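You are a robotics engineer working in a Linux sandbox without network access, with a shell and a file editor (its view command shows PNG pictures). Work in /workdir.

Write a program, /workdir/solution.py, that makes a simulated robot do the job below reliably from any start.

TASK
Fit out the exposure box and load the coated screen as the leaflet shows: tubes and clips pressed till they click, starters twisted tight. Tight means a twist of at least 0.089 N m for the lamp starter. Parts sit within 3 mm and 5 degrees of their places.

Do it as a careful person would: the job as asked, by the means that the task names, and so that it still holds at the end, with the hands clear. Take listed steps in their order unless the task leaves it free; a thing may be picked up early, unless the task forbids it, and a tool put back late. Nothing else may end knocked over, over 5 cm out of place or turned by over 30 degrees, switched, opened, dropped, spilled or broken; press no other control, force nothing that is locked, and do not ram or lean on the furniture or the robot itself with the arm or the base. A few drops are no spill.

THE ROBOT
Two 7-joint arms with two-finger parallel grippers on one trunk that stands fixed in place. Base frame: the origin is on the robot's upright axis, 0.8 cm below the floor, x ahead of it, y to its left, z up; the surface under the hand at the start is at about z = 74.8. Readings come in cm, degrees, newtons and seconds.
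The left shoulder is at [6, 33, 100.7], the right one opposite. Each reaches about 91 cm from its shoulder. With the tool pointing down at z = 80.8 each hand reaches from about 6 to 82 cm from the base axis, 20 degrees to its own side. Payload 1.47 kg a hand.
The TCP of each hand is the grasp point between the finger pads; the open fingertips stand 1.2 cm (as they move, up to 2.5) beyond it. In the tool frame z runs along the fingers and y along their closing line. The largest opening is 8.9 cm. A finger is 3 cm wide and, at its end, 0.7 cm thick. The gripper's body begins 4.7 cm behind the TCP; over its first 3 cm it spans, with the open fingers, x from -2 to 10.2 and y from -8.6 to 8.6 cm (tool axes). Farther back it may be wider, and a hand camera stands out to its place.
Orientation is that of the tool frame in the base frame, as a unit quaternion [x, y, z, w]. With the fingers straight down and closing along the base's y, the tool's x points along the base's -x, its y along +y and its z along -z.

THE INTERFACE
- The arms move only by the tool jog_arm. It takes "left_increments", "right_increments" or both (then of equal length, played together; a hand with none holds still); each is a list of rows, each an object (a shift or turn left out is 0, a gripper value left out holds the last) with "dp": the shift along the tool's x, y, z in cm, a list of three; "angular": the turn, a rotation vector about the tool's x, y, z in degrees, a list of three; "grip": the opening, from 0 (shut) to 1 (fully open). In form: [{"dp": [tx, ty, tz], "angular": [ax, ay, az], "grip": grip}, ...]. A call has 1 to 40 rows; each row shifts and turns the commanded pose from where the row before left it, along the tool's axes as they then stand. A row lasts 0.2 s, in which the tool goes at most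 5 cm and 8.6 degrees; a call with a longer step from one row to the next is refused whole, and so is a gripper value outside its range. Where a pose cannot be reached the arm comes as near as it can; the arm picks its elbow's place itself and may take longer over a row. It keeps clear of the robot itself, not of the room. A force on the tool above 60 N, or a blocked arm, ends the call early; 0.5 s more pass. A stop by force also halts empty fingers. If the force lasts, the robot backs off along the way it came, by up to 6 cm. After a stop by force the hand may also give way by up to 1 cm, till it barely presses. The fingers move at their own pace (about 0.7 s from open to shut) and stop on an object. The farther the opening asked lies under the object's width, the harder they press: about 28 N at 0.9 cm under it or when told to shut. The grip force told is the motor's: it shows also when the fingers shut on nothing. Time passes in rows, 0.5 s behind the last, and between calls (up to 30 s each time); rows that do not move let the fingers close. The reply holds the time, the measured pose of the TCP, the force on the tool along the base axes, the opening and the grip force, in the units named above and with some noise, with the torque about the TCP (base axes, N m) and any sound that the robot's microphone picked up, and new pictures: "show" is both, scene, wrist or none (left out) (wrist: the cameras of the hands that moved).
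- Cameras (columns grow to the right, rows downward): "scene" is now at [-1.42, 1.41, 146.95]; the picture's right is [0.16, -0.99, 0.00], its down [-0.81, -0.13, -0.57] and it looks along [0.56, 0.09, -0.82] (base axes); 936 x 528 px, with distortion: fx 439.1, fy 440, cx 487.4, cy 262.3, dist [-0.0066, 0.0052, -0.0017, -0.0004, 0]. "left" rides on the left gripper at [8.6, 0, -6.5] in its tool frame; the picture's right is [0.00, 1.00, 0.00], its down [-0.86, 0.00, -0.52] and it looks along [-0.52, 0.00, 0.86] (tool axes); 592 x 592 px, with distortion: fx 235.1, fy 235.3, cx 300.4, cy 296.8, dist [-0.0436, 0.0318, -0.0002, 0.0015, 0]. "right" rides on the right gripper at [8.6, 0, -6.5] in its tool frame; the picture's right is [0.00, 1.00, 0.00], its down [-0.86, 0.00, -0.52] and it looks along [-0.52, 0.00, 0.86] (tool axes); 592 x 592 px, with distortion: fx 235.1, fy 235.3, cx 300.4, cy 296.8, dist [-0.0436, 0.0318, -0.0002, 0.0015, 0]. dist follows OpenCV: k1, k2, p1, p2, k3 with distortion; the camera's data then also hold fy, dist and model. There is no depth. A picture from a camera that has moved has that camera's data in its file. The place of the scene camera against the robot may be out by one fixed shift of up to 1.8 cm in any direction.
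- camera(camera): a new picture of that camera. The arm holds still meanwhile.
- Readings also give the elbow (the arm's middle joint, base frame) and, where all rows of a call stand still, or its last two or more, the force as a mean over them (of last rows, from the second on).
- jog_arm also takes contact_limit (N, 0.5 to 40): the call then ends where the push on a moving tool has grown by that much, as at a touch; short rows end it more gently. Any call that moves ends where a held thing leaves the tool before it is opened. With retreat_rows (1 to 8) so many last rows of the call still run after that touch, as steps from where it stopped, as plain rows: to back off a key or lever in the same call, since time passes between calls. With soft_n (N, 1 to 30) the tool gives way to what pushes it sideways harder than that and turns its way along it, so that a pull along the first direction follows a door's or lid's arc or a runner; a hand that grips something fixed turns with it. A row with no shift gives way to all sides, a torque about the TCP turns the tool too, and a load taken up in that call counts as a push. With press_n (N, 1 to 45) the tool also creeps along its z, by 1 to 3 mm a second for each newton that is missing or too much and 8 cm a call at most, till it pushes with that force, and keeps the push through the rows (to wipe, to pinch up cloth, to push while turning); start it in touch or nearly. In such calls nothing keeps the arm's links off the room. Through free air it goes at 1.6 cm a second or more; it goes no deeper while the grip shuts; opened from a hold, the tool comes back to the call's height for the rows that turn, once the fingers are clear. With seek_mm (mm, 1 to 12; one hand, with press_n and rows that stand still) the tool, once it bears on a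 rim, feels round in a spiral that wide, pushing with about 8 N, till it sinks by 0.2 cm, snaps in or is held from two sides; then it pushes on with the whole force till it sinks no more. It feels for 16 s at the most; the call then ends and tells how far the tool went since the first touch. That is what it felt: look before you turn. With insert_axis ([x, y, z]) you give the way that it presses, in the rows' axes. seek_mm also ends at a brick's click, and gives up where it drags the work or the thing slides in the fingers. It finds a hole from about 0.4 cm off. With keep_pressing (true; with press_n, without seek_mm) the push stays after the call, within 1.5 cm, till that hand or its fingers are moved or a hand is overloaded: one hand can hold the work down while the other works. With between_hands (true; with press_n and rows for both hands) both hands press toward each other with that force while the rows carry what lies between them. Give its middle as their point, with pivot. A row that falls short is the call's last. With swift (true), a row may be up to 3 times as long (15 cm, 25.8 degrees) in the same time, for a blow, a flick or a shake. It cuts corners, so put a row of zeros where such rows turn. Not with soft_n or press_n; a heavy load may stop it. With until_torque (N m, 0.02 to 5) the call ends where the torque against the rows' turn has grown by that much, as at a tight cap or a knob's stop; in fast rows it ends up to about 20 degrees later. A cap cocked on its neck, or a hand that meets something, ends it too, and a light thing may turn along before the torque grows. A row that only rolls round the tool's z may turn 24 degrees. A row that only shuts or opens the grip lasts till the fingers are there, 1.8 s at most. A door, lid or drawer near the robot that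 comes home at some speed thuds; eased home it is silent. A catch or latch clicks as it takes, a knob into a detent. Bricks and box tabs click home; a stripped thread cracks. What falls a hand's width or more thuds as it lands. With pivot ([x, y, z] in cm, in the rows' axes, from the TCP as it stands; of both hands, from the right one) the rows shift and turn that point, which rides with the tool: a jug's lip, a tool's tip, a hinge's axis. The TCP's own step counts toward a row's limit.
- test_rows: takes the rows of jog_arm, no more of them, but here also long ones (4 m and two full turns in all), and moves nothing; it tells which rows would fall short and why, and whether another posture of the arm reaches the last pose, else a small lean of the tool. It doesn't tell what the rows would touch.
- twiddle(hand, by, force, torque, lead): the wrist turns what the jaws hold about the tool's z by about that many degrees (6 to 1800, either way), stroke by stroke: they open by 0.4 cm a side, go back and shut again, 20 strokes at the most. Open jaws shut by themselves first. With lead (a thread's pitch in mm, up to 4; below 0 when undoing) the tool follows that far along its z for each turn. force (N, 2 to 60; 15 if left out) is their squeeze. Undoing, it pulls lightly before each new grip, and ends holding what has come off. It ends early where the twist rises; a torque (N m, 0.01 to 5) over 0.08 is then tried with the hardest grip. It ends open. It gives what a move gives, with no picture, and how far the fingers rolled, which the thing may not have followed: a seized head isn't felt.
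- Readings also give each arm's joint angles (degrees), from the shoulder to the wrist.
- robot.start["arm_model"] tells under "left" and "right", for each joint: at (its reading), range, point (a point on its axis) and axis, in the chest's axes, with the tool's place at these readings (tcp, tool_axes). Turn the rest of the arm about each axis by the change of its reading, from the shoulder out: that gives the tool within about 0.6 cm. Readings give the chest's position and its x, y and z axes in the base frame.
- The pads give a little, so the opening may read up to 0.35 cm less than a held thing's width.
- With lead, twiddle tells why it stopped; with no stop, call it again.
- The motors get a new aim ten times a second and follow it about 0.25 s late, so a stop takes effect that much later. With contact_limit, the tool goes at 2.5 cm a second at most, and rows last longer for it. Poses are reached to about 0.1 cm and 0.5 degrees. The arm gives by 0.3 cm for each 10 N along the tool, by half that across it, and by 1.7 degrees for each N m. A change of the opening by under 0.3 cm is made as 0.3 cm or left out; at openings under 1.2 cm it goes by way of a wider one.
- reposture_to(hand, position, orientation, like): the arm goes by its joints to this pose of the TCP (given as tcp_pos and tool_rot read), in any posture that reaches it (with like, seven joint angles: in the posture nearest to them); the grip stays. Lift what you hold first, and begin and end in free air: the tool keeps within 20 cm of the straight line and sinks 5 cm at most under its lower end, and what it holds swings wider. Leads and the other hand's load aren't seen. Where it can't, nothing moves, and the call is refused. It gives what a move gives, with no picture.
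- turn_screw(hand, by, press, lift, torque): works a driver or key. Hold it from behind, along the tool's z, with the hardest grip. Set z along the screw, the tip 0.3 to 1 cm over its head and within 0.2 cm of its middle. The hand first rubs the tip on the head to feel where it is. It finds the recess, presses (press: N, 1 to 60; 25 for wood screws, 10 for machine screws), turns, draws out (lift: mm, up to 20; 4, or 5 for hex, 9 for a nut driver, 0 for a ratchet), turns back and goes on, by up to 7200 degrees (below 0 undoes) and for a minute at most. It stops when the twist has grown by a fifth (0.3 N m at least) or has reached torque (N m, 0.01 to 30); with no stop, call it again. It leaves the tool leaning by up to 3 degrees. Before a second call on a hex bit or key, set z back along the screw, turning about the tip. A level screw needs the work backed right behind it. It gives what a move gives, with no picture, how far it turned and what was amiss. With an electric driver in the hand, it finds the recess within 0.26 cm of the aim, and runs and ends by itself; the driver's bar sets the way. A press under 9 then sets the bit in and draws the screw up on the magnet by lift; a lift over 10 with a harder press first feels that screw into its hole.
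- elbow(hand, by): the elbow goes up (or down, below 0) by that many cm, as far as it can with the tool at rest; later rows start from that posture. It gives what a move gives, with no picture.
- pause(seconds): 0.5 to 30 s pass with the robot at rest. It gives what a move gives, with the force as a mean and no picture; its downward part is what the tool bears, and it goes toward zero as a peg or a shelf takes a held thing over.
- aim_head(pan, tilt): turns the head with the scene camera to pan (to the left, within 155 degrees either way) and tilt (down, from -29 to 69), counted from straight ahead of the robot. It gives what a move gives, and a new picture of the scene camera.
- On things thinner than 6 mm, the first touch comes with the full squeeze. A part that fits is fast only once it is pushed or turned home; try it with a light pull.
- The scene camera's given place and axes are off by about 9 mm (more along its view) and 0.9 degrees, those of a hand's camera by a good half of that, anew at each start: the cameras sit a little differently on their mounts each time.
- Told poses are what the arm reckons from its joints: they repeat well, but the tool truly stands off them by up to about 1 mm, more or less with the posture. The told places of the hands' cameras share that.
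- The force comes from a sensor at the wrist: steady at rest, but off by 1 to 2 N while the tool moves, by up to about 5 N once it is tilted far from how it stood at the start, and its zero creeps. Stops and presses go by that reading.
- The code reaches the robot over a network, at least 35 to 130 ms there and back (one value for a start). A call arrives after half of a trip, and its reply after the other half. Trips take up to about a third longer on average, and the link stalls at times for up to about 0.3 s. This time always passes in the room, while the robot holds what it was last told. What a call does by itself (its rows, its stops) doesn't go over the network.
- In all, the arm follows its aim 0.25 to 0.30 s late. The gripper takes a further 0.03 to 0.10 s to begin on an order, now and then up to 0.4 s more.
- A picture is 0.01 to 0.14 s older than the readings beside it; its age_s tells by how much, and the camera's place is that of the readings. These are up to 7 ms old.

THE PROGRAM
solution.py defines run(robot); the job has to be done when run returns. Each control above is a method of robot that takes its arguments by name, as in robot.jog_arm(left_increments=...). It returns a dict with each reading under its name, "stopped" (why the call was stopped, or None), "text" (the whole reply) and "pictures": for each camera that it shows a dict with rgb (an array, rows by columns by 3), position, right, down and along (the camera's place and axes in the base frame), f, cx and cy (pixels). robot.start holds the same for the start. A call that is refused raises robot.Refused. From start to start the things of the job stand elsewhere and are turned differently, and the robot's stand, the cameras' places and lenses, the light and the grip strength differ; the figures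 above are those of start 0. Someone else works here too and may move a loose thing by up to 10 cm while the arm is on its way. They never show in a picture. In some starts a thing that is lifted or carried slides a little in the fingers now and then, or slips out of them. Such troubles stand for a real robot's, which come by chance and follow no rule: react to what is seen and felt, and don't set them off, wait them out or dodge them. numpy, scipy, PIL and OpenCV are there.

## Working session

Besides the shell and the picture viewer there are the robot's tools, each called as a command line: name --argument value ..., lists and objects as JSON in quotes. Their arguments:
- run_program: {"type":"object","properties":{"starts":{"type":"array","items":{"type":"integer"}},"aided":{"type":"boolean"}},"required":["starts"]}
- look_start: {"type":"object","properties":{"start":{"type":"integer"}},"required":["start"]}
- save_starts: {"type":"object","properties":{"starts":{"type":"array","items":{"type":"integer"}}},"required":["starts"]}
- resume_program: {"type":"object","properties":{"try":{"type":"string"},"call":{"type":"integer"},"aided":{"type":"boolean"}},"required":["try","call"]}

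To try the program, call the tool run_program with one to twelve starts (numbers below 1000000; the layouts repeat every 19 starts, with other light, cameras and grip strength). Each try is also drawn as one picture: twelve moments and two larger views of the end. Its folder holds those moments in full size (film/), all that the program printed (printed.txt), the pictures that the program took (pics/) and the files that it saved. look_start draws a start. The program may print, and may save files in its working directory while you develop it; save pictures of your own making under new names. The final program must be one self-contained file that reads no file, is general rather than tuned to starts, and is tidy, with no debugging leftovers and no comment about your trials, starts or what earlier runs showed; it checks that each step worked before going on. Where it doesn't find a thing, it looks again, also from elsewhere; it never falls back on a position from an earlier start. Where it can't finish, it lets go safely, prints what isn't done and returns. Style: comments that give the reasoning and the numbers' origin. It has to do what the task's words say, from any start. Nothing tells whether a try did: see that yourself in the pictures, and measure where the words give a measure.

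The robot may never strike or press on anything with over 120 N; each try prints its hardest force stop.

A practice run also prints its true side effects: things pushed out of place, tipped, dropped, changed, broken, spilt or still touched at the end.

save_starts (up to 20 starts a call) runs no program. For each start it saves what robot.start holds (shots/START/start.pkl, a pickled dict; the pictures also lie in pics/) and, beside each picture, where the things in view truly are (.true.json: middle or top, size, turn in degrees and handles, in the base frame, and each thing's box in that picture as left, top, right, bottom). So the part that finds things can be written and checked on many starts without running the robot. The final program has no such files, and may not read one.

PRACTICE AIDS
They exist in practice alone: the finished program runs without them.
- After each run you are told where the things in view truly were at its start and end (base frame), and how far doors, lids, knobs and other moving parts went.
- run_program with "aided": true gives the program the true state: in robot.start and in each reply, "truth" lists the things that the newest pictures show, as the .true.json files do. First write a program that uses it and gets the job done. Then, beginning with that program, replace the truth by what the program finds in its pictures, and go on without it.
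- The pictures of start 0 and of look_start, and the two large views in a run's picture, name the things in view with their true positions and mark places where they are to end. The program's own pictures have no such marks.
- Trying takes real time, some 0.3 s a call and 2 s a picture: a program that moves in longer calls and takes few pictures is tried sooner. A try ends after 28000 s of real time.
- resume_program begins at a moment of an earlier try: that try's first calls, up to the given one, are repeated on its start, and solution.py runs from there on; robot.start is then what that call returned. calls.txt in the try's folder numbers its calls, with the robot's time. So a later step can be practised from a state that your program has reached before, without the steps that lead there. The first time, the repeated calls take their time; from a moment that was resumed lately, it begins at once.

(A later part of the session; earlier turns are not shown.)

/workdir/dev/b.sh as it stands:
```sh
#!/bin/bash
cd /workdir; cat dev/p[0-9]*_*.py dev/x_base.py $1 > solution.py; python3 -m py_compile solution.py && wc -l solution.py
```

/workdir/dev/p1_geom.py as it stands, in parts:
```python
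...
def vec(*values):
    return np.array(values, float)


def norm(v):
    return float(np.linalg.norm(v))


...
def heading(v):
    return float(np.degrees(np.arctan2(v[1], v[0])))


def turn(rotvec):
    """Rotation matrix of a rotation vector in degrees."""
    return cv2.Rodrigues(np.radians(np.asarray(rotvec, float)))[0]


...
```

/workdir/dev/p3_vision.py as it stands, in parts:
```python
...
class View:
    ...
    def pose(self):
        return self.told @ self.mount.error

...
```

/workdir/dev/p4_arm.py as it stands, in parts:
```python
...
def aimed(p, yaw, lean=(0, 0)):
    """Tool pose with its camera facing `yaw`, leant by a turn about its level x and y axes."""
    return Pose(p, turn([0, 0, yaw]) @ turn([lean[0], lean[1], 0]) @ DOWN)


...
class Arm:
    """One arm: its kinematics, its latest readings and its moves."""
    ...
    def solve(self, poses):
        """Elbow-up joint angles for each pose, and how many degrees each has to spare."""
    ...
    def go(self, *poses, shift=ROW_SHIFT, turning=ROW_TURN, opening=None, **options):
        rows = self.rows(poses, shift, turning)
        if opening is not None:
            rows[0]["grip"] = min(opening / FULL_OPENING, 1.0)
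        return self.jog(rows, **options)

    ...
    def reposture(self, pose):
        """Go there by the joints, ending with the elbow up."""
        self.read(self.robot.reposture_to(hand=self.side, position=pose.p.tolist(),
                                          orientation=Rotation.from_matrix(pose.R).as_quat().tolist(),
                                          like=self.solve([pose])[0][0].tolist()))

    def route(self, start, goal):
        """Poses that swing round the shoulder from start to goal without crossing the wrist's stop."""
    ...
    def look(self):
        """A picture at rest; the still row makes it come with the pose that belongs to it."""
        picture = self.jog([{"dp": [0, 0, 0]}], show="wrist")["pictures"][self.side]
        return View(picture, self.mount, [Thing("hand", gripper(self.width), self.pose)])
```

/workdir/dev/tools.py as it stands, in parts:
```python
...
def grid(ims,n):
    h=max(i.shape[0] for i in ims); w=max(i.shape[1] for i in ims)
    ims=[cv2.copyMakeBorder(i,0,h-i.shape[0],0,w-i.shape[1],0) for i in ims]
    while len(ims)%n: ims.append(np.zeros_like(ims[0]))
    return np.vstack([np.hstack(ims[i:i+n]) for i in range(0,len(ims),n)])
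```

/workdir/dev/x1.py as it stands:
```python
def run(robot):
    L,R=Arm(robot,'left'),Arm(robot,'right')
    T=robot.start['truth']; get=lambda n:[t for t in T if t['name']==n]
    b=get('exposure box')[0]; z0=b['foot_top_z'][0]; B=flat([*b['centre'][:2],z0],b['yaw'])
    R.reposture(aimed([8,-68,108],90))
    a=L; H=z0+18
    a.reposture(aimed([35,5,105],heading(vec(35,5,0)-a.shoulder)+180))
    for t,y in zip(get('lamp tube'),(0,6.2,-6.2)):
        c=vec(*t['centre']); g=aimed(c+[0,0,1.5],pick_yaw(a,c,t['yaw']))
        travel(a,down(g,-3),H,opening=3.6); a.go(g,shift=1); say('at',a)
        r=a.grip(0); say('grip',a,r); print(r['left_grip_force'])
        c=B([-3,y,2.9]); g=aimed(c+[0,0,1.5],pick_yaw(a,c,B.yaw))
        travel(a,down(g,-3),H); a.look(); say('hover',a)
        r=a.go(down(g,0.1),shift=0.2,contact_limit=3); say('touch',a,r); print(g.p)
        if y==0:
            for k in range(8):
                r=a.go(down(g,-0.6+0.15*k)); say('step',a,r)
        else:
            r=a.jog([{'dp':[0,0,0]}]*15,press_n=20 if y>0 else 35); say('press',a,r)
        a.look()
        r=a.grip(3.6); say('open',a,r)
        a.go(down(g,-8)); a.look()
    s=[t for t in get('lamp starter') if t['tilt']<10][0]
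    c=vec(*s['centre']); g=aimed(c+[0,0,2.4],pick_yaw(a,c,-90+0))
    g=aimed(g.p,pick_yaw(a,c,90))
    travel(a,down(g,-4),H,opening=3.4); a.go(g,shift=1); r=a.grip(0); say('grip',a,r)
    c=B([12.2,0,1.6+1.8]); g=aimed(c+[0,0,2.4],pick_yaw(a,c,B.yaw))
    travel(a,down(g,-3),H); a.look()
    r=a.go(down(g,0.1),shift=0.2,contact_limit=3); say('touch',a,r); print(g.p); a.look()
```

resume_program --try "runs/016_start0" --call 107 --aided true

```text
start 0: the program ran to its end; ended at 349 s after 84 calls; force stops 0; side effects: none; picture: runs/017_start0/film.png
truly, at the start (base frame, cm): exposure box middle [46.5, 22.0, 78.7], turned -6.0 degrees; acrylic pane middle [35.3, 63.0, 77.0], turned -90.0 degrees; coated screen middle [67.6, 64.8, 76.5], turned 40.0 degrees; pressure pad middle [65.3, -19.4, 78.2], turned 102.0 degrees; steel weight middle [50.3, -0.9, 78.6], turned 90.0 degrees; steel weight middle [50.3, -8.9, 78.6], turned 90.0 degrees; lamp tube middle [28.7, -11.3, 76.7], turned -90.0 degrees; lamp tube middle [33.4, -11.3, 76.7], turned -90.0 degrees; lamp tube middle [38.1, -11.3, 76.7], turned -90.0 degrees; lamp starter middle [55.2, -17.6, 76.5], turned 155.0 degrees; lamp starter middle [44.1, -5.3, 77.2], turned 90.0 degrees; lamp starter middle [45.1, -9.1, 76.5], turned -77.0 degrees; pane clip middle [42.7, -15.7, 76.4], turned 90.0 degrees; pane clip middle [44.0, -22.9, 76.4], turned 90.0 degrees; pane clip middle [50.6, -16.6, 76.4], turned 90.0 degrees; pane clip middle [54.7, -31.6, 75.8], turned -8.0 degrees
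truly, at the end (base frame, cm): exposure box middle [46.5, 22.0, 78.7], turned -6.0 degrees; acrylic pane middle [46.5, 22.0, 82.6], turned 174.0 degrees; coated screen middle [46.4, 22.0, 82.6], turned -6.0 degrees; pressure pad middle [46.5, 21.9, 84.5], turned -6.0 degrees; steel weight middle [54.5, 21.1, 87.8], turned 84.0 degrees; steel weight middle [38.5, 22.8, 87.8], turned -96.0 degrees; lamp tube middle [28.7, -11.3, 76.7], turned -90.0 degrees; lamp tube middle [33.4, -11.3, 76.7], turned -90.0 degrees; lamp tube middle [38.1, -11.3, 76.7], turned -90.0 degrees; lamp starter middle [55.1, -17.8, 76.5], turned -113.0 degrees; lamp starter middle [44.1, -5.3, 77.2], turned 90.0 degrees; lamp starter middle [45.3, -9.0, 76.5], turned 11.0 degrees; pane clip middle [34.2, 10.2, 82.6], turned 79.0 degrees; pane clip middle [56.1, 7.8, 82.5], turned 145.0 degrees; pane clip middle [37.0, 36.2, 82.5], turned 83.0 degrees; pane clip middle [54.7, -31.6, 75.8], turned -8.0 degrees
[-0.2  0.3 -1. ] M [-0.12 -0.04  0.  ] 
[([67.6, 64.8, 82.4], 40.0, 2)]
[([46.6, 22.0, 85.7], -6.0, 1)]
touch l [41.92 16.17 85.39] w 2.49 F [-0.1  0.3 -1.3] M [-0.1   0.05  0.  ] stopped in row 14 (left hand): the force on the tool changed by as much as was asked; the commanded pose now lies on the row's line, as far along as the tool got
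[41.87 16.2  84.7 ]
[([46.7, 21.9, 82.9], -6.0, 1)]
pad [17. 17. 17. 17.]
[([65.3, -19.4, 78.2], 102.0, 0)]
grip r [ 65.25 -19.44  81.13] w 1.59 F [-0.3 -0.4  0.4] M [ 0.02 -0.01  0.  ] 
held r [ 65.38 -19.44  87.26] w 1.59 F [-0.3  0.1 -1.1] M [-0.02 -0.06  0.01] 
[([65.3, -19.4, 84.3], 102.0, 0)]
tight [46.5 22.  90.5] [[53.63 49.1   0.   54.83  0.01 76.07 59.63]
 [53.63 56.76  0.   27.53  0.01 95.71 59.64]] [ 12.83 -14.47]
[([46.9, 22.0, 87.7], -6.0, 0)]
touch r [46.54 21.95 87.78] w 1.59 F [ 0.1 -0.3 -0.8] M [ 0.04 -0.01  0.  ] stopped in row 17 (right hand): the force on the tool changed by as much as was asked; the commanded pose now lies on the row's line, as far along as the tool got
[46.5 22.  87.5]
[([46.7, 21.9, 84.7], -7.0, 1)]
weight [-9. 20. 20. 20. 29. 29. -9. 29.]
[([50.3, -0.9, 78.6], 90.0, 0), ([50.3, -8.9, 78.6], 90.0, 0)]
grip l [50.39 -0.97 81.92] w 2.37 F [-0.2 -0.4  3.3] M [ 0.1  -0.06 -0.04] 
held l [50.28 -0.84 87.63] w 2.37 F [-0.2  0.6 -5.1] M [-0.08 -0.02  0.  ] 
[([50.2, -0.9, 84.3], 90.0, 0), ([50.3, -8.9, 78.6], 90.0, 0)]
[([54.5, 21.1, 90.6], 84.0, 0), ([50.3, -8.9, 78.6], 90.0, 0)]
touch l [54.57 21.16 91.57] w 2.37 F [ 0.2  0.2 -3.2] M [-0.03 -0.06  0.  ] stopped in row 15 (left hand): the force on the tool changed by as much as was asked; the commanded pose now lies on the row's line, as far along as the tool got
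[54.46 21.16 91.1 ]
[([54.6, 21.1, 88.2], 83.0, 1), ([50.3, -8.9, 78.6], 90.0, 0)]
weight [-6. 19. 19. 19. 19. 19. -6. 19.]
[([54.6, 21.1, 88.2], 83.0, 1), ([50.3, -8.9, 78.6], 90.0, 0)]
grip l [50.26 -8.89 79.18] w 4.41 F [-0.4  1.4  0. ] M [-0.1   0.02  0.  ] 
held l [50.35 -8.91 85.16] w 4.41 F [ 0.3  0.4 -4.8] M [-0.06  0.06 -0.01] 
[([54.6, 21.1, 88.2], 83.0, 1), ([50.4, -9.0, 84.6], 90.0, 0)]
[([54.6, 21.1, 88.2], 83.0, 1), ([38.5, 22.9, 90.8], -97.0, 0)]
touch l [38.67 22.82 88.79] w 4.41 F [ 0.   0.6 -5.1] M [-0.07  0.02  0.  ] stopped in row 16 (left hand): the force on the tool changed by as much as was asked; the commanded pose now lies on the row's line, as far along as the tool got
[38.54 22.84 88.5 ]
[([54.5, 21.1, 87.8], 84.0, 0), ([38.5, 22.8, 87.8], -96.0, 0)]
```

```bash
cd /workdir && head -12 runs/017_start0/printed.txt | cut -c1-250; ls runs/017_start0/pics/*.png | xargs -n1 basename | tr '\n' ' '; python3 - <<'E'
import sys; sys.path.insert(0,'dev')
from lib import *
fs=sorted(f for f in glob.glob('runs/017_start0/pics/*.png') if 'scene' not in f)
print(len(fs))
sel=[fs[i] for i in (-18,-17,-16,-13,-12,-11,-6,-5,-1)]
cv2.imwrite('tmp/a.png',grid([cv2.resize(cv2.imread(f)[::-1,::-1],(500,500)) for f in sel],3))
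E
```

```text
  p l [56.07  7.83 84.68] w 1.77 F [-0.5  1.1  3.8] M [-0.02  0.04 -0.01] 
  p l [56.08  7.84 84.68] w 1.77 F [-1.8  1.6  5.6] M [0.01 0.01 0.  ] 
  p l [56.09  7.84 84.67] w 1.77 F [-3.4  2.8  8.8] M [-0.01  0.09  0.  ] 
  p l [56.09  7.85 84.67] w 1.77 F [-2.6  2.9 10.2] M [0.   0.07 0.  ] 
  p l [56.09  7.85 84.66] w 1.77 F [-3.7  2.6 12.9] M [0.   0.07 0.  ] 
  p l [56.09  7.85 84.66] w 1.77 F [-4.4  3.  14.6] M [ 0.02  0.11 -0.01] 
  p l [56.09  7.85 84.65] w 1.77 F [-4.5  3.8 17.1] M [0.06 0.11 0.  ] 
  p l [56.09  7.86 84.65] w 1.77 F [-4.9  2.8 18.6] M [ 0.05  0.09 -0.01] 
  p l [56.08  7.86 84.64] w 1.77 F [-3.7  3.1 19.4] M [ 0.04  0.09 -0.01] 
  p l [56.06  7.91 84.57] w 1.77 F [-4.8  2.6 21.5] M [ 0.07  0.13 -0.03] heard: snap
pull l [56.06  7.9  84.57] w 1.77 F [-3.1  2.8 18.2] M [ 0.03  0.04 -0.02] 
screen [  1.   1.  23. -16.]
136_left.png 136_scene.png 156_left.png 156_scene.png 161_left.png 161_scene.png 163_left.png 163_scene.png 171_left.png 171_scene.png 174_right.png 174_scene.png 179_right.png 179_scene.png 181_right.png 181_scene.png 188_right.png 188_scene.png 191_left.png 191_scene.png 196_left.png 196_scene.png 198_left.png 198_scene.png 203_left.png 203_scene.png 205_left.png 205_scene.png 210_left.png 210_scene.png 212_left.png 212_scene.png 221_left.png 221_scene.png 17Traceback (most recent call last):
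  File "<stdin>", line 5, in <module>
IndexError: list index out of range
```

View /workdir/tmp/a.png

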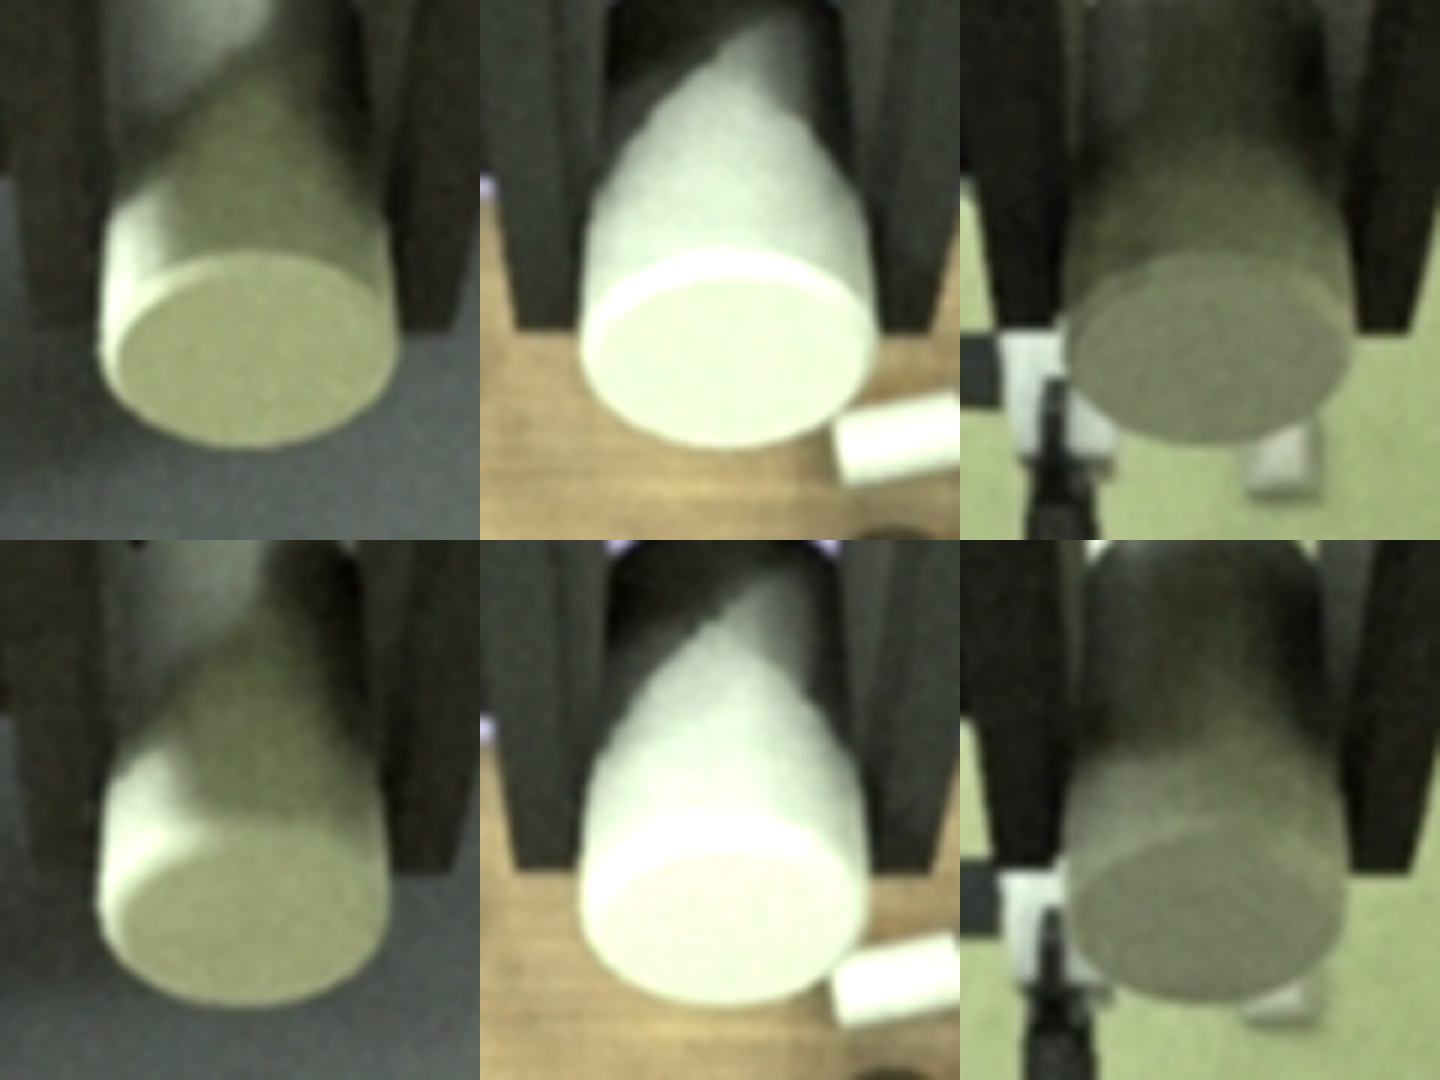

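```bash
cd /workdir && python3 - <<'E'
import sys; sys.path.insert(0,'dev')
from lib import *
D='runs/017_start0/pics/'
sel=['161_left','163_left','171_left','179_right','181_right','188_right','198_left','212_left','221_left']
cv2.imwrite('tmp/a.png',grid([cv2.resize(cv2.imread(D+f+'.png')[::-1,::-1],(500,500)) for f in sel],3))
E
```

```text
(no output)
```

View /workdir/tmp/a.png

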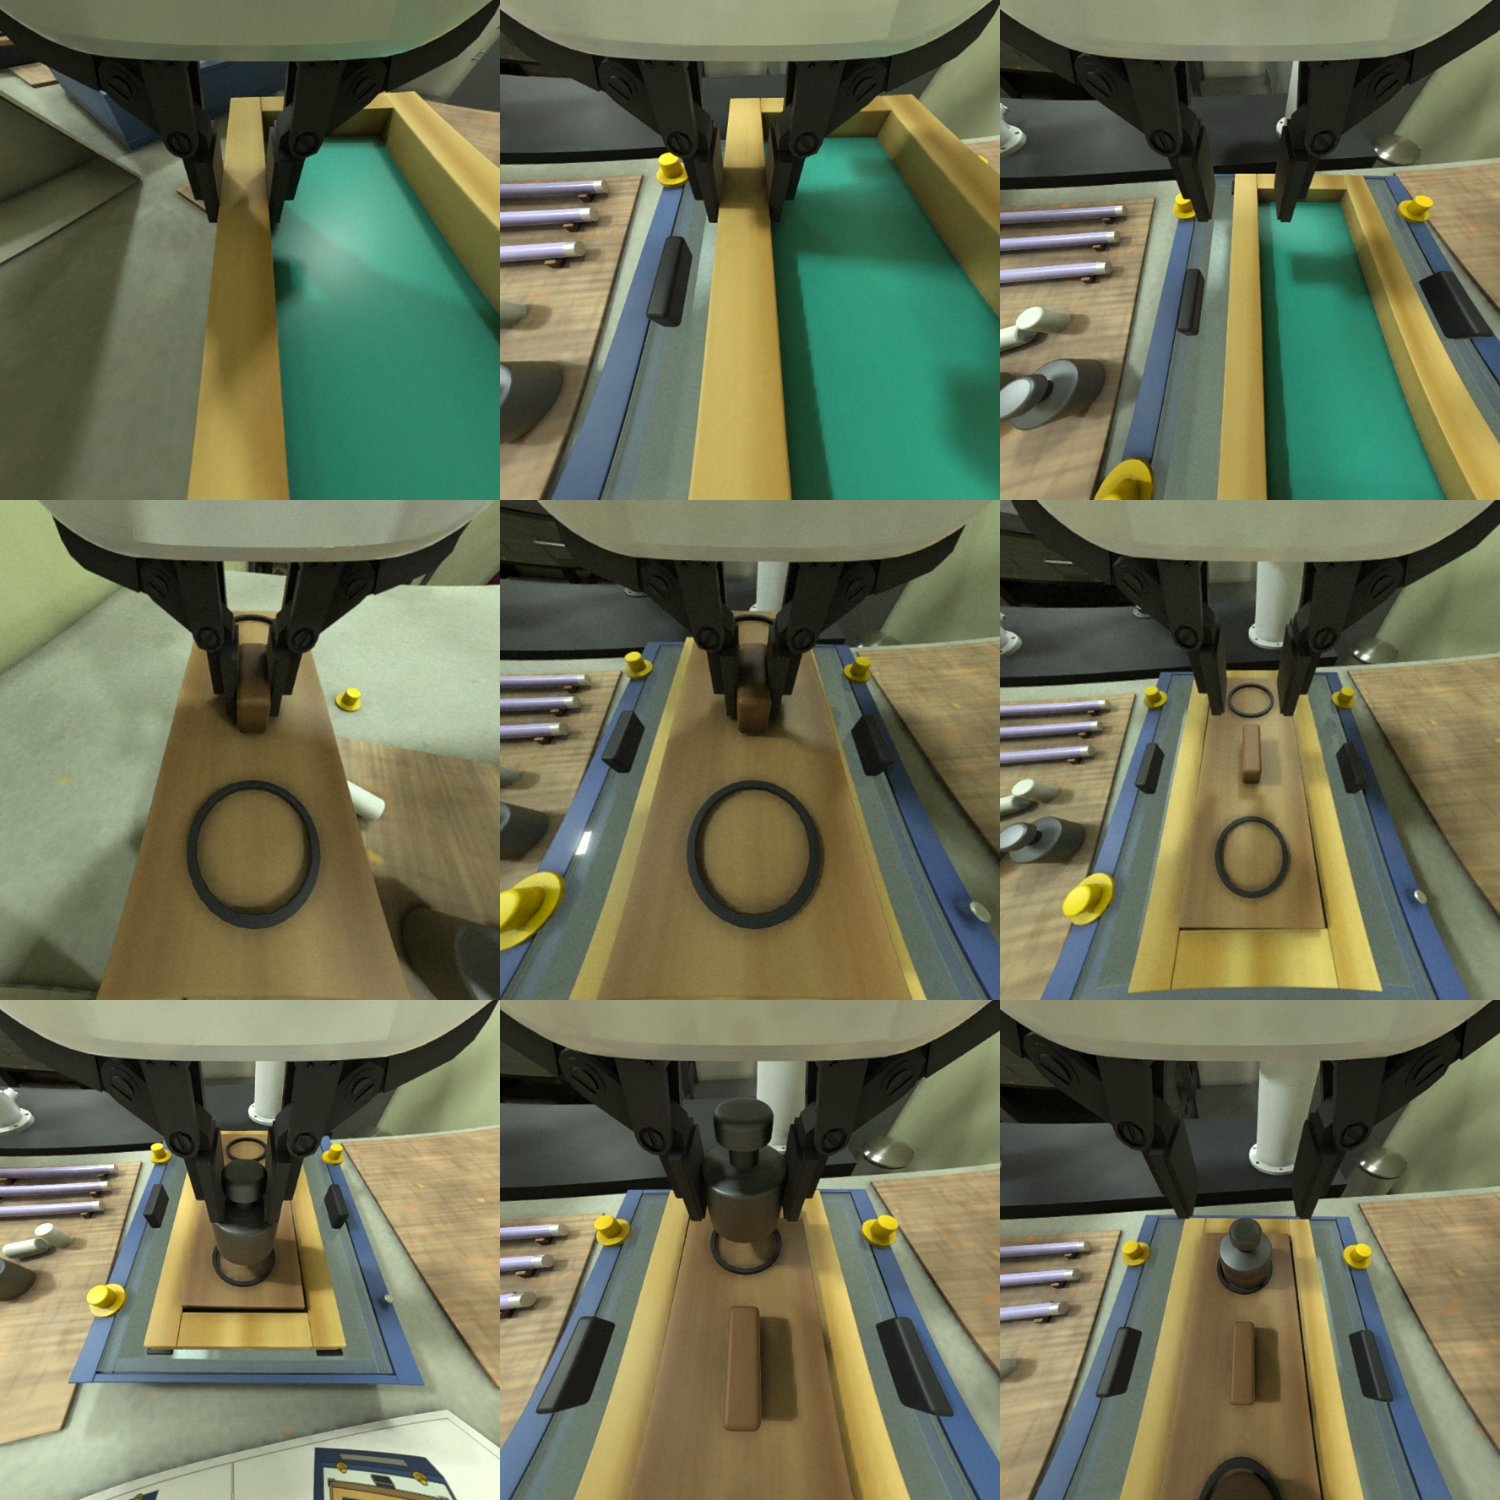

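```bash
cd /workdir
cat > dev/x8.py <<'E'
def run(robot):
    import pickle
    L,R=Arm(robot,'left'),Arm(robot,'right'); LOG=[]
    T=robot.start['truth']; b=[t for t in T if t['name']=='exposure box'][0]; z0=b['foot_top_z'][0]; c=vec(*b['centre'])
    def spot(a,az,r,z,bearing=180,lean=25,back=0):
        p=a.shoulder*[1,1,0]+turn([0,0,az])@[r,0,z0+z]
        return aimed(p-turn([0,0,az+bearing])@[back,0,0],az+bearing,(0,lean))
    def snap(a,pose):
        if a.solve([pose])[1][0]<0: print('skip',pose.p); return
        r=a.go(*a.route(a.pose,pose)); v=a.look()
        if r['stopped'] or norm(pose.p-a.pose.p)>0.4: print('short',pose.p,a.pose.p,r['stopped'])
        LOG.append(dict(side=a.side,p=a.pose.p,R=a.pose.R,w=a.width))
    park={a:spot(a,a.sign*45,32,32,lean=0) for a in (L,R)}
    R.reposture(park[R]); L.reposture(park[L]); robot.camera(camera='scene')
    az=heading(c-L.shoulder); r=min(norm((c-L.shoulder)[:2]),58)
    for p in (spot(L,az,r,24,60,0,6),spot(L,az,r,24,180,20),spot(L,az,r,24,300,0,6),spot(L,-45,48,28),spot(L,25,62,28),spot(L,32,40,28)): snap(L,p)
    L.go(*L.route(L.pose,park[L]))
    for p in (spot(R,-20,48,28),spot(R,10,60,28),spot(R,42,58,28),spot(R,42,50,24,50,0),spot(R,20,36,28)): snap(R,p)
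    R.go(*R.route(R.pose,park[R]))
    pickle.dump((LOG,T),open('log.pkl','wb'))
E
dev/b.sh dev/x8.py
```

```text
618 solution.py
```

run_program --starts '[19,20,21,22,23,24,25,26,27,28]' --aided true

```text
start 19: the program ran to its end; ended at 61 s after 27 calls; force stops 0; side effects: none; picture: runs/018_start19/film.png
truly, at the start (base frame, cm): exposure box middle [46.5, 22.0, 78.7], turned -6.0 degrees; acrylic pane middle [35.3, 63.0, 77.0], turned -90.0 degrees; coated screen middle [67.6, 64.8, 76.5], turned 40.0 degrees; pressure pad middle [65.3, -19.4, 78.2], turned 102.0 degrees; steel weight middle [50.3, -0.9, 78.6], turned 90.0 degrees; steel weight middle [50.3, -8.9, 78.6], turned 90.0 degrees; lamp tube middle [28.7, -11.3, 76.7], turned -90.0 degrees; lamp tube middle [33.4, -11.3, 76.7], turned -90.0 degrees; lamp tube middle [38.1, -11.3, 76.7], turned -90.0 degrees; lamp starter middle [55.2, -17.6, 76.5], turned 155.0 degrees; lamp starter middle [44.1, -5.3, 77.2], turned 90.0 degrees; lamp starter middle [45.1, -9.1, 76.5], turned -77.0 degrees; pane clip middle [42.7, -15.7, 76.4], turned 90.0 degrees; pane clip middle [44.0, -22.9, 76.4], turned 90.0 degrees; pane clip middle [50.6, -16.6, 76.4], turned 90.0 degrees; pane clip middle [54.7, -31.6, 75.8], turned -8.0 degrees
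truly, at the end (base frame, cm): exposure box middle [46.5, 22.0, 78.7], turned -6.0 degrees; acrylic pane middle [35.3, 63.0, 77.0], turned -90.0 degrees; coated screen middle [67.6, 64.8, 76.5], turned 40.0 degrees; pressure pad middle [65.3, -19.4, 78.2], turned 102.0 degrees; steel weight middle [50.3, -0.9, 78.6], turned 90.0 degrees; steel weight middle [50.3, -8.9, 78.6], turned 90.0 degrees; lamp tube middle [28.7, -11.3, 76.7], turned -90.0 degrees; lamp tube middle [33.4, -11.3, 76.7], turned -90.0 degrees; lamp tube middle [38.1, -11.3, 76.7], turned -90.0 degrees; lamp starter middle [55.2, -17.6, 76.5], turned 155.0 degrees; lamp starter middle [44.1, -5.3, 77.2], turned 90.0 degrees; lamp starter middle [45.1, -9.1, 76.5], turned -77.0 degrees; pane clip middle [42.7, -15.7, 76.4], turned 90.0 degrees; pane clip middle [44.0, -22.9, 76.4], turned 90.0 degrees; pane clip middle [50.6, -16.6, 76.4], turned 90.0 degrees; pane clip middle [54.7, -31.6, 75.8], turned -8.0 degrees

start 20: the program ran to its end; ended at 61 s after 27 calls; force stops 0; side effects: none; picture: runs/018_start20/film.png
truly, at the start (base frame, cm): exposure box middle [48.7, 20.7, 77.2], turned -91.0 degrees; acrylic pane middle [43.5, 61.4, 75.4], turned -91.0 degrees; coated screen middle [75.7, 64.3, 74.9], turned 64.0 degrees; pressure pad middle [71.3, -18.8, 76.6], turned 77.0 degrees; steel weight middle [67.8, 1.5, 76.7], turned 98.0 degrees; steel weight middle [55.5, -10.9, 77.0], turned 155.0 degrees; lamp tube middle [33.3, -13.9, 75.1], turned -91.0 degrees; lamp tube middle [38.0, -14.0, 75.1], turned -91.0 degrees; lamp tube middle [42.7, -14.1, 75.1], turned -91.0 degrees; lamp starter middle [49.0, -2.8, 75.7], turned 89.0 degrees; lamp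 starter middle [48.8, -8.2, 75.7], turned 89.0 degrees; lamp starter middle [47.1, -11.5, 74.9], turned 80.0 degrees; pane clip middle [41.0, 0.3, 74.7], turned 119.0 degrees; pane clip middle [48.4, -25.8, 74.8], turned 89.0 degrees; pane clip middle [59.0, -19.7, 74.8], turned -143.0 degrees; pane clip middle [59.9, -29.7, 74.5], turned 162.0 degrees
truly, at the end (base frame, cm): exposure box middle [48.7, 20.7, 77.2], turned -91.0 degrees; acrylic pane middle [43.5, 61.4, 75.4], turned -91.0 degrees; coated screen middle [75.7, 64.3, 74.9], turned 64.0 degrees; pressure pad middle [71.3, -18.8, 76.6], turned 77.0 degrees; steel weight middle [67.8, 1.5, 76.7], turned 98.0 degrees; steel weight middle [55.5, -10.9, 77.0], turned 155.0 degrees; lamp tube middle [33.3, -13.9, 75.1], turned -91.0 degrees; lamp tube middle [38.0, -14.0, 75.1], turned -91.0 degrees; lamp tube middle [42.7, -14.1, 75.1], turned -91.0 degrees; lamp starter middle [49.0, -2.8, 75.7], turned 89.0 degrees; lamp starter middle [48.8, -8.2, 75.7], turned 89.0 degrees; lamp starter middle [47.1, -11.5, 74.9], turned 80.0 degrees; pane clip middle [41.0, 0.3, 74.7], turned 119.0 degrees; pane clip middle [48.4, -25.8, 74.8], turned 89.0 degrees; pane clip middle [59.0, -19.7, 74.8], turned -143.0 degrees; pane clip middle [59.9, -29.7, 74.5], turned 162.0 degrees

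start 21: the program ran to its end; ended at 61 s after 27 calls; force stops 0; side effects: none; picture: runs/018_start21/film.png
truly, at the start (base frame, cm): exposure box middle [63.0, 26.4, 78.7], turned 170.0 degrees; acrylic pane middle [64.7, 69.6, 77.0], turned -104.0 degrees; coated screen middle [87.1, 64.1, 76.5], turned -104.0 degrees; pressure pad middle [73.3, -9.6, 78.2], turned -101.0 degrees; steel weight middle [65.6, 2.7, 78.6], turned 79.0 degrees; steel weight middle [64.0, -5.2, 78.6], turned 79.0 degrees; lamp tube middle [42.3, -3.4, 76.7], turned -101.0 degrees; lamp tube middle [46.9, -4.3, 76.7], turned -101.0 degrees; lamp tube middle [51.5, -5.2, 76.7], turned -101.0 degrees; lamp starter middle [49.5, 8.8, 76.5], turned -4.0 degrees; lamp starter middle [58.6, -0.4, 77.2], turned 79.0 degrees; lamp starter middle [55.6, -6.1, 76.5], turned 31.0 degrees; pane clip middle [56.9, -12.2, 76.4], turned -115.0 degrees; pane clip middle [43.9, -18.5, 76.2], turned -161.0 degrees; pane clip middle [62.8, -12.8, 76.4], turned 79.0 degrees; pane clip middle [63.3, -30.6, 75.8], turned -53.0 degrees
truly, at the end (base frame, cm): exposure box middle [63.0, 26.4, 78.7], turned 170.0 degrees; acrylic pane middle [64.7, 69.6, 77.0], turned -104.0 degrees; coated screen middle [87.1, 64.1, 76.5], turned -104.0 degrees; pressure pad middle [73.3, -9.6, 78.2], turned -101.0 degrees; steel weight middle [65.6, 2.7, 78.6], turned 79.0 degrees; steel weight middle [64.0, -5.2, 78.6], turned 79.0 degrees; lamp tube middle [42.3, -3.4, 76.7], turned -101.0 degrees; lamp tube middle [46.9, -4.3, 76.7], turned -101.0 degrees; lamp tube middle [51.5, -5.2, 76.7], turned -101.0 degrees; lamp starter middle [49.5, 8.8, 76.5], turned -4.0 degrees; lamp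 starter middle [58.6, -0.4, 77.2], turned 79.0 degrees; lamp starter middle [55.6, -6.1, 76.5], turned 31.0 degrees; pane clip middle [56.9, -12.2, 76.4], turned -115.0 degrees; pane clip middle [43.9, -18.5, 76.2], turned -161.0 degrees; pane clip middle [62.8, -12.8, 76.4], turned 79.0 degrees; pane clip middle [63.3, -30.6, 75.8], turned -53.0 degrees

start 22: the program ran to its end; ended at 64 s after 27 calls; force stops 0; side effects: none; picture: runs/018_start22/film.png
truly, at the start (base frame, cm): exposure box middle [62.5, 14.6, 77.5], turned 156.0 degrees; acrylic pane middle [66.2, 56.3, 75.7], turned -105.0 degrees; coated screen middle [88.9, 53.0, 75.3], turned 80.0 degrees; pressure pad middle [72.2, -24.0, 77.0], turned -104.0 degrees; steel weight middle [65.1, -11.4, 77.3], turned 76.0 degrees; steel weight middle [64.1, -20.7, 77.3], turned -105.0 degrees; lamp tube middle [41.5, -16.4, 75.5], turned -104.0 degrees; lamp tube middle [46.1, -17.5, 75.5], turned -104.0 degrees; lamp tube middle [50.7, -18.6, 75.5], turned -104.0 degrees; lamp starter middle [57.9, -8.2, 75.3], turned -12.0 degrees; lamp starter middle [58.0, -14.2, 76.0], turned 76.0 degrees; lamp starter middle [56.7, -19.4, 76.0], turned 76.0 degrees; pane clip middle [55.3, -25.1, 75.1], turned 76.0 degrees; pane clip middle [49.3, -33.1, 75.1], turned -7.0 degrees; pane clip middle [61.6, -26.7, 75.1], turned 76.0 degrees; pane clip middle [55.2, -42.1, 74.5], turned 48.0 degrees
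truly, at the end (base frame, cm): exposure box middle [62.5, 14.6, 77.5], turned 156.0 degrees; acrylic pane middle [66.2, 56.3, 75.7], turned -105.0 degrees; coated screen middle [88.9, 53.0, 75.3], turned 80.0 degrees; pressure pad middle [72.2, -24.0, 77.0], turned -104.0 degrees; steel weight middle [65.1, -11.4, 77.3], turned 76.0 degrees; steel weight middle [64.1, -20.7, 77.3], turned -105.0 degrees; lamp tube middle [41.5, -16.4, 75.5], turned -104.0 degrees; lamp tube middle [46.1, -17.5, 75.5], turned -104.0 degrees; lamp tube middle [50.7, -18.6, 75.5], turned -104.0 degrees; lamp starter middle [57.9, -8.2, 75.3], turned -12.0 degrees; lamp starter middle [58.0, -14.2, 76.0], turned 76.0 degrees; lamp starter middle [56.7, -19.4, 76.0], turned 76.0 degrees; pane clip middle [55.3, -25.1, 75.1], turned 76.0 degrees; pane clip middle [49.3, -33.1, 75.1], turned -7.0 degrees; pane clip middle [61.6, -26.7, 75.1], turned 76.0 degrees; pane clip middle [55.2, -42.1, 74.5], turned 48.0 degrees

start 23: the program ran to its end; ended at 61 s after 27 calls; force stops 0; side effects: none; picture: runs/018_start23/film.png
truly, at the start (base frame, cm): exposure box middle [62.3, -2.3, 78.7], turned -12.0 degrees; acrylic pane middle [62.4, 35.8, 76.9], turned -99.0 degrees; coated screen middle [85.1, 32.1, 76.5], turned -99.0 degrees; pressure pad middle [71.5, -41.7, 78.2], turned -130.0 degrees; steel weight middle [61.3, -27.5, 78.5], turned 76.0 degrees; steel weight middle [59.3, -35.3, 78.5], turned 76.0 degrees; lamp tube middle [37.7, -32.5, 76.7], turned -104.0 degrees; lamp tube middle [42.3, -33.6, 76.7], turned -104.0 degrees; lamp tube middle [46.9, -34.7, 76.7], turned -104.0 degrees; lamp starter middle [55.5, -21.1, 76.2], turned 80.0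 degrees; lamp starter middle [54.2, -30.3, 77.2], turned 76.0 degrees; lamp starter middle [52.9, -35.5, 77.2], turned 76.0 degrees; pane clip middle [41.7, -18.6, 76.2], turned -63.0 degrees; pane clip middle [51.9, -48.7, 76.3], turned -94.0 degrees; pane clip middle [57.8, -42.8, 76.3], turned 76.0 degrees; pane clip middle [58.5, -60.7, 75.7], turned 40.0 degrees
truly, at the end (base frame, cm): exposure box middle [62.3, -2.3, 78.7], turned -12.0 degrees; acrylic pane middle [62.4, 35.8, 76.9], turned -99.0 degrees; coated screen middle [85.1, 32.1, 76.5], turned -99.0 degrees; pressure pad middle [71.5, -41.7, 78.2], turned -130.0 degrees; steel weight middle [61.3, -27.5, 78.5], turned 76.0 degrees; steel weight middle [59.3, -35.3, 78.5], turned 76.0 degrees; lamp tube middle [37.7, -32.5, 76.7], turned -104.0 degrees; lamp tube middle [42.3, -33.6, 76.7], turned -104.0 degrees; lamp tube middle [46.9, -34.7, 76.7], turned -104.0 degrees; lamp starter middle [55.5, -21.1, 76.2], turned 80.0 degrees; lamp starter middle [54.2, -30.3, 77.2], turned 76.0 degrees; lamp starter middle [52.9, -35.5, 77.2], turned 76.0 degrees; pane clip middle [41.7, -18.6, 76.2], turned -63.0 degrees; pane clip middle [51.9, -48.7, 76.3], turned -94.0 degrees; pane clip middle [57.8, -42.8, 76.3], turned 76.0 degrees; pane clip middle [58.5, -60.7, 75.7], turned 40.0 degrees

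start 24: the program ran to its end; ended at 62 s after 27 calls; force stops 0; side effects: none; picture: runs/018_start24/film.png
truly, at the start (base frame, cm): exposure box middle [59.7, 11.4, 77.5], turned 167.0 degrees; acrylic pane middle [64.9, 55.7, 75.7], turned -103.0 degrees; coated screen middle [91.5, 50.2, 75.3], turned -110.0 degrees; pressure pad middle [71.0, -33.6, 76.9], turned -45.0 degrees; steel weight middle [58.8, -12.4, 77.3], turned 75.0 degrees; steel weight middle [57.2, -18.4, 77.3], turned -89.0 degrees; lamp tube middle [35.3, -17.2, 75.5], turned -105.0 degrees; lamp tube middle [39.8, -18.3, 75.5], turned -105.0 degrees; lamp tube middle [44.4, -19.5, 75.5], turned -105.0 degrees; lamp starter middle [53.1, -9.9, 76.0], turned 75.0 degrees; lamp starter middle [52.5, -16.1, 75.2], turned 72.0 degrees; lamp starter middle [50.4, -20.4, 76.0], turned 75.0 degrees; pane clip middle [48.9, -26.1, 75.1], turned 75.0 degrees; pane clip middle [36.8, -32.6, 75.0], turned -79.0 degrees; pane clip middle [54.1, -28.0, 75.1], turned -4.0 degrees; pane clip middle [53.6, -33.8, 75.1], turned 75.0 degrees
truly, at the end (base frame, cm): exposure box middle [59.7, 11.4, 77.5], turned 167.0 degrees; acrylic pane middle [64.9, 55.7, 75.7], turned -103.0 degrees; coated screen middle [91.5, 50.2, 75.3], turned -110.0 degrees; pressure pad middle [71.0, -33.6, 76.9], turned -45.0 degrees; steel weight middle [58.8, -12.4, 77.3], turned 75.0 degrees; steel weight middle [57.2, -18.4, 77.3], turned -89.0 degrees; lamp tube middle [35.3, -17.2, 75.5], turned -105.0 degrees; lamp tube middle [39.8, -18.3, 75.5], turned -105.0 degrees; lamp tube middle [44.4, -19.5, 75.5], turned -105.0 degrees; lamp starter middle [53.1, -9.9, 76.0], turned 75.0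 degrees; lamp starter middle [52.5, -16.1, 75.2], turned 72.0 degrees; lamp starter middle [50.4, -20.4, 76.0], turned 75.0 degrees; pane clip middle [48.9, -26.1, 75.1], turned 75.0 degrees; pane clip middle [36.8, -32.6, 75.0], turned -79.0 degrees; pane clip middle [54.1, -28.0, 75.1], turned -4.0 degrees; pane clip middle [53.6, -33.8, 75.1], turned 75.0 degrees

start 25: the program ran to its end; ended at 62 s after 27 calls; force stops 0; side effects: none; picture: runs/018_start25/film.png
truly, at the start (base frame, cm): exposure box middle [54.8, 21.5, 78.8], turned -93.0 degrees; acrylic pane middle [51.7, 62.2, 77.1], turned 85.0 degrees; coated screen middle [82.8, 67.4, 76.6], turned 57.0 degrees; pressure pad middle [77.9, -20.8, 78.3], turned -50.0 degrees; steel weight middle [62.0, -3.9, 78.7], turned 84.0 degrees; steel weight middle [61.2, -11.8, 78.7], turned 84.0 degrees; lamp tube middle [39.5, -12.2, 76.8], turned -96.0 degrees; lamp tube middle [44.1, -12.7, 76.8], turned -96.0 degrees; lamp tube middle [48.8, -13.1, 76.8], turned -96.0 degrees; lamp starter middle [55.9, -2.3, 77.3], turned 84.0 degrees; lamp starter middle [57.0, -6.6, 76.6], turned 79.0 degrees; lamp starter middle [56.5, -10.9, 76.6], turned 93.0 degrees; pane clip middle [54.6, -17.3, 76.5], turned 45.0 degrees; pane clip middle [47.1, -27.6, 76.4], turned -58.0 degrees; pane clip middle [60.8, -19.5, 76.5], turned 84.0 degrees; pane clip middle [57.4, -34.4, 75.9], turned -96.0 degrees
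truly, at the end (base frame, cm): exposure box middle [54.8, 21.5, 78.8], turned -93.0 degrees; acrylic pane middle [51.7, 62.2, 77.1], turned 85.0 degrees; coated screen middle [82.8, 67.4, 76.6], turned 57.0 degrees; pressure pad middle [77.9, -20.8, 78.3], turned -50.0 degrees; steel weight middle [62.0, -3.9, 78.7], turned 84.0 degrees; steel weight middle [61.2, -11.8, 78.7], turned 84.0 degrees; lamp tube middle [39.5, -12.2, 76.8], turned -96.0 degrees; lamp tube middle [44.1, -12.7, 76.8], turned -96.0 degrees; lamp tube middle [48.8, -13.1, 76.8], turned -96.0 degrees; lamp starter middle [55.9, -2.3, 77.3], turned 84.0 degrees; lamp starter middle [57.0, -6.6, 76.6], turned 79.0 degrees; lamp starter middle [56.5, -10.9, 76.6], turned 93.0 degrees; pane clip middle [54.6, -17.3, 76.5], turned 45.0 degrees; pane clip middle [47.1, -27.6, 76.4], turned -58.0 degrees; pane clip middle [60.8, -19.5, 76.5], turned 84.0 degrees; pane clip middle [57.4, -34.4, 75.9], turned -96.0 degrees

start 26: the program ran to its end; ended at 62 s after 27 calls; force stops 0; side effects: none; picture: runs/018_start26/film.png
truly, at the start (base frame, cm): exposure box middle [56.5, 11.4, 77.5], turned -90.0 degrees; acrylic pane middle [47.2, 51.2, 75.8], turned -87.0 degrees; coated screen middle [70.1, 52.5, 75.3], turned -87.0 degrees; pressure pad middle [71.7, -22.2, 77.0], turned -90.0 degrees; steel weight middle [61.7, -11.6, 77.4], turned 90.0 degrees; steel weight middle [62.4, -22.0, 77.4], turned 140.0 degrees; lamp tube middle [40.1, -22.1, 75.5], turned -90.0 degrees; lamp tube middle [44.8, -22.1, 75.5], turned -90.0 degrees; lamp tube middle [49.5, -22.1, 75.5], turned -90.0 degrees; lamp starter middle [36.3, -26.6, 75.3], turned 90.0 degrees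; lamp starter middle [55.5, -16.0, 76.0], turned 90.0 degrees; lamp starter middle [55.5, -21.4, 76.0], turned 90.0 degrees; pane clip middle [55.9, -11.1, 75.2], turned -62.0 degrees; pane clip middle [52.6, -37.0, 74.9], turned -70.0 degrees; pane clip middle [63.7, -31.5, 75.2], turned 9.0 degrees; pane clip middle [72.4, -43.1, 74.6], turned -145.0 degrees
truly, at the end (base frame, cm): exposure box middle [56.5, 11.4, 77.5], turned -90.0 degrees; acrylic pane middle [47.2, 51.2, 75.8], turned -87.0 degrees; coated screen middle [70.1, 52.5, 75.3], turned -87.0 degrees; pressure pad middle [71.7, -22.2, 77.0], turned -90.0 degrees; steel weight middle [61.7, -11.6, 77.4], turned 90.0 degrees; steel weight middle [62.4, -22.0, 77.4], turned 140.0 degrees; lamp tube middle [40.1, -22.1, 75.5], turned -90.0 degrees; lamp tube middle [44.8, -22.1, 75.5], turned -90.0 degrees; lamp tube middle [49.5, -22.1, 75.5], turned -90.0 degrees; lamp starter middle [36.3, -26.6, 75.3], turned 90.0 degrees; lamp starter middle [55.5, -16.0, 76.0], turned 90.0 degrees; lamp starter middle [55.5, -21.4, 76.0], turned 90.0 degrees; pane clip middle [55.9, -11.1, 75.2], turned -62.0 degrees; pane clip middle [52.6, -37.0, 74.9], turned -70.0 degrees; pane clip middle [63.7, -31.5, 75.2], turned 9.0 degrees; pane clip middle [72.4, -43.1, 74.6], turned -145.0 degrees

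start 27: the program ran to its end; ended at 63 s after 27 calls; force stops 0; side effects: none; picture: runs/018_start27/film.png
truly, at the start (base frame, cm): exposure box middle [50.6, 17.7, 78.8], turned -92.0 degrees; acrylic pane middle [46.4, 55.2, 77.1], turned -93.0 degrees; coated screen middle [74.1, 55.6, 76.6], turned -62.0 degrees; pressure pad middle [76.7, -21.7, 78.1], turned -109.0 degrees; steel weight middle [63.7, -10.1, 78.7], turned 130.0 degrees; steel weight middle [58.5, -16.6, 78.7], turned 86.0 degrees; lamp tube middle [36.7, -17.4, 76.8], turned -94.0 degrees; lamp tube middle [41.4, -17.7, 76.8], turned -94.0 degrees; lamp tube middle [46.1, -18.1, 76.8], turned -94.0 degrees; lamp starter middle [41.9, -4.0, 76.6], turned 16.0 degrees; lamp starter middle [52.6, -12.5, 77.3], turned 86.0 degrees; lamp starter middle [52.1, -17.9, 77.3], turned 86.0 degrees; pane clip middle [51.7, -23.8, 76.5], turned 86.0 degrees; pane clip middle [51.3, -32.1, 76.5], turned -51.0 degrees; pane clip middle [63.3, -24.5, 76.5], turned 41.0 degrees; pane clip middle [57.4, -32.7, 76.5], turned 123.0 degrees
truly, at the end (base frame, cm): exposure box middle [50.6, 17.7, 78.8], turned -92.0 degrees; acrylic pane middle [46.4, 55.2, 77.1], turned -93.0 degrees; coated screen middle [74.1, 55.6, 76.6], turned -62.0 degrees; pressure pad middle [76.7, -21.7, 78.1], turned -109.0 degrees; steel weight middle [63.7, -10.1, 78.7], turned 130.0 degrees; steel weight middle [58.5, -16.6, 78.7], turned 86.0 degrees; lamp tube middle [36.7, -17.4, 76.8], turned -94.0 degrees; lamp tube middle [41.4, -17.7, 76.8], turned -94.0 degrees; lamp tube middle [46.1, -18.1, 76.8], turned -94.0 degrees; lamp starter middle [41.9, -4.0, 76.6], turned 16.0 degrees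; lamp starter middle [52.6, -12.5, 77.3], turned 86.0 degrees; lamp starter middle [52.1, -17.9, 77.3], turned 86.0 degrees; pane clip middle [51.7, -23.8, 76.5], turned 86.0 degrees; pane clip middle [51.3, -32.1, 76.5], turned -51.0 degrees; pane clip middle [63.3, -24.5, 76.5], turned 41.0 degrees; pane clip middle [57.4, -32.7, 76.5], turned 123.0 degrees

start 28: the program ran to its end; ended at 62 s after 27 calls; force stops 0; side effects: none; picture: runs/018_start28/film.png
truly, at the start (base frame, cm): exposure box middle [49.8, 25.2, 77.3], turned -75.0 degrees; acrylic pane middle [34.3, 64.1, 75.5], turned -76.0 degrees; coated screen middle [60.9, 75.9, 75.1], turned -40.0 degrees; pressure pad middle [81.8, -3.1, 76.6], turned -23.0 degrees; steel weight middle [60.7, 2.3, 77.1], turned 101.0 degrees; steel weight middle [61.0, -4.2, 77.1], turned -170.0 degrees; lamp tube middle [41.4, -12.1, 75.3], turned -79.0 degrees; lamp tube middle [46.0, -11.2, 75.3], turned -79.0 degrees; lamp tube middle [50.6, -10.3, 75.3], turned -79.0 degrees; lamp starter middle [54.4, 2.1, 75.8], turned 101.0 degrees; lamp starter middle [53.0, -3.7, 75.1], turned 12.0 degrees; lamp starter middle [56.4, -8.5, 75.8], turned 101.0 degrees; pane clip middle [57.5, -14.3, 74.9], turned 101.0 degrees; pane clip middle [50.0, -25.6, 74.7], turned -154.0 degrees; pane clip middle [65.0, -12.3, 74.9], turned 34.0 degrees; pane clip middle [66.9, -27.8, 74.3], turned -44.0 degrees
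truly, at the end (base frame, cm): exposure box middle [49.8, 25.2, 77.3], turned -75.0 degrees; acrylic pane middle [34.3, 64.1, 75.5], turned -76.0 degrees; coated screen middle [60.9, 75.9, 75.1], turned -40.0 degrees; pressure pad middle [81.8, -3.1, 76.6], turned -23.0 degrees; steel weight middle [60.7, 2.3, 77.1], turned 101.0 degrees; steel weight middle [61.0, -4.2, 77.1], turned -170.0 degrees; lamp tube middle [41.4, -12.1, 75.3], turned -79.0 degrees; lamp tube middle [46.0, -11.2, 75.3], turned -79.0 degrees; lamp tube middle [50.6, -10.3, 75.3], turned -79.0 degrees; lamp starter middle [54.4, 2.1, 75.8], turned 101.0 degrees; lamp starter middle [53.0, -3.7, 75.1], turned 12.0 degrees; lamp starter middle [56.4, -8.5, 75.8], turned 101.0 degrees; pane clip middle [57.5, -14.3, 74.9], turned 101.0 degrees; pane clip middle [50.0, -25.6, 74.7], turned -154.0 degrees; pane clip middle [65.0, -12.3, 74.9], turned 34.0 degrees; pane clip middle [66.9, -27.8, 74.3], turned -44.0 degrees
```

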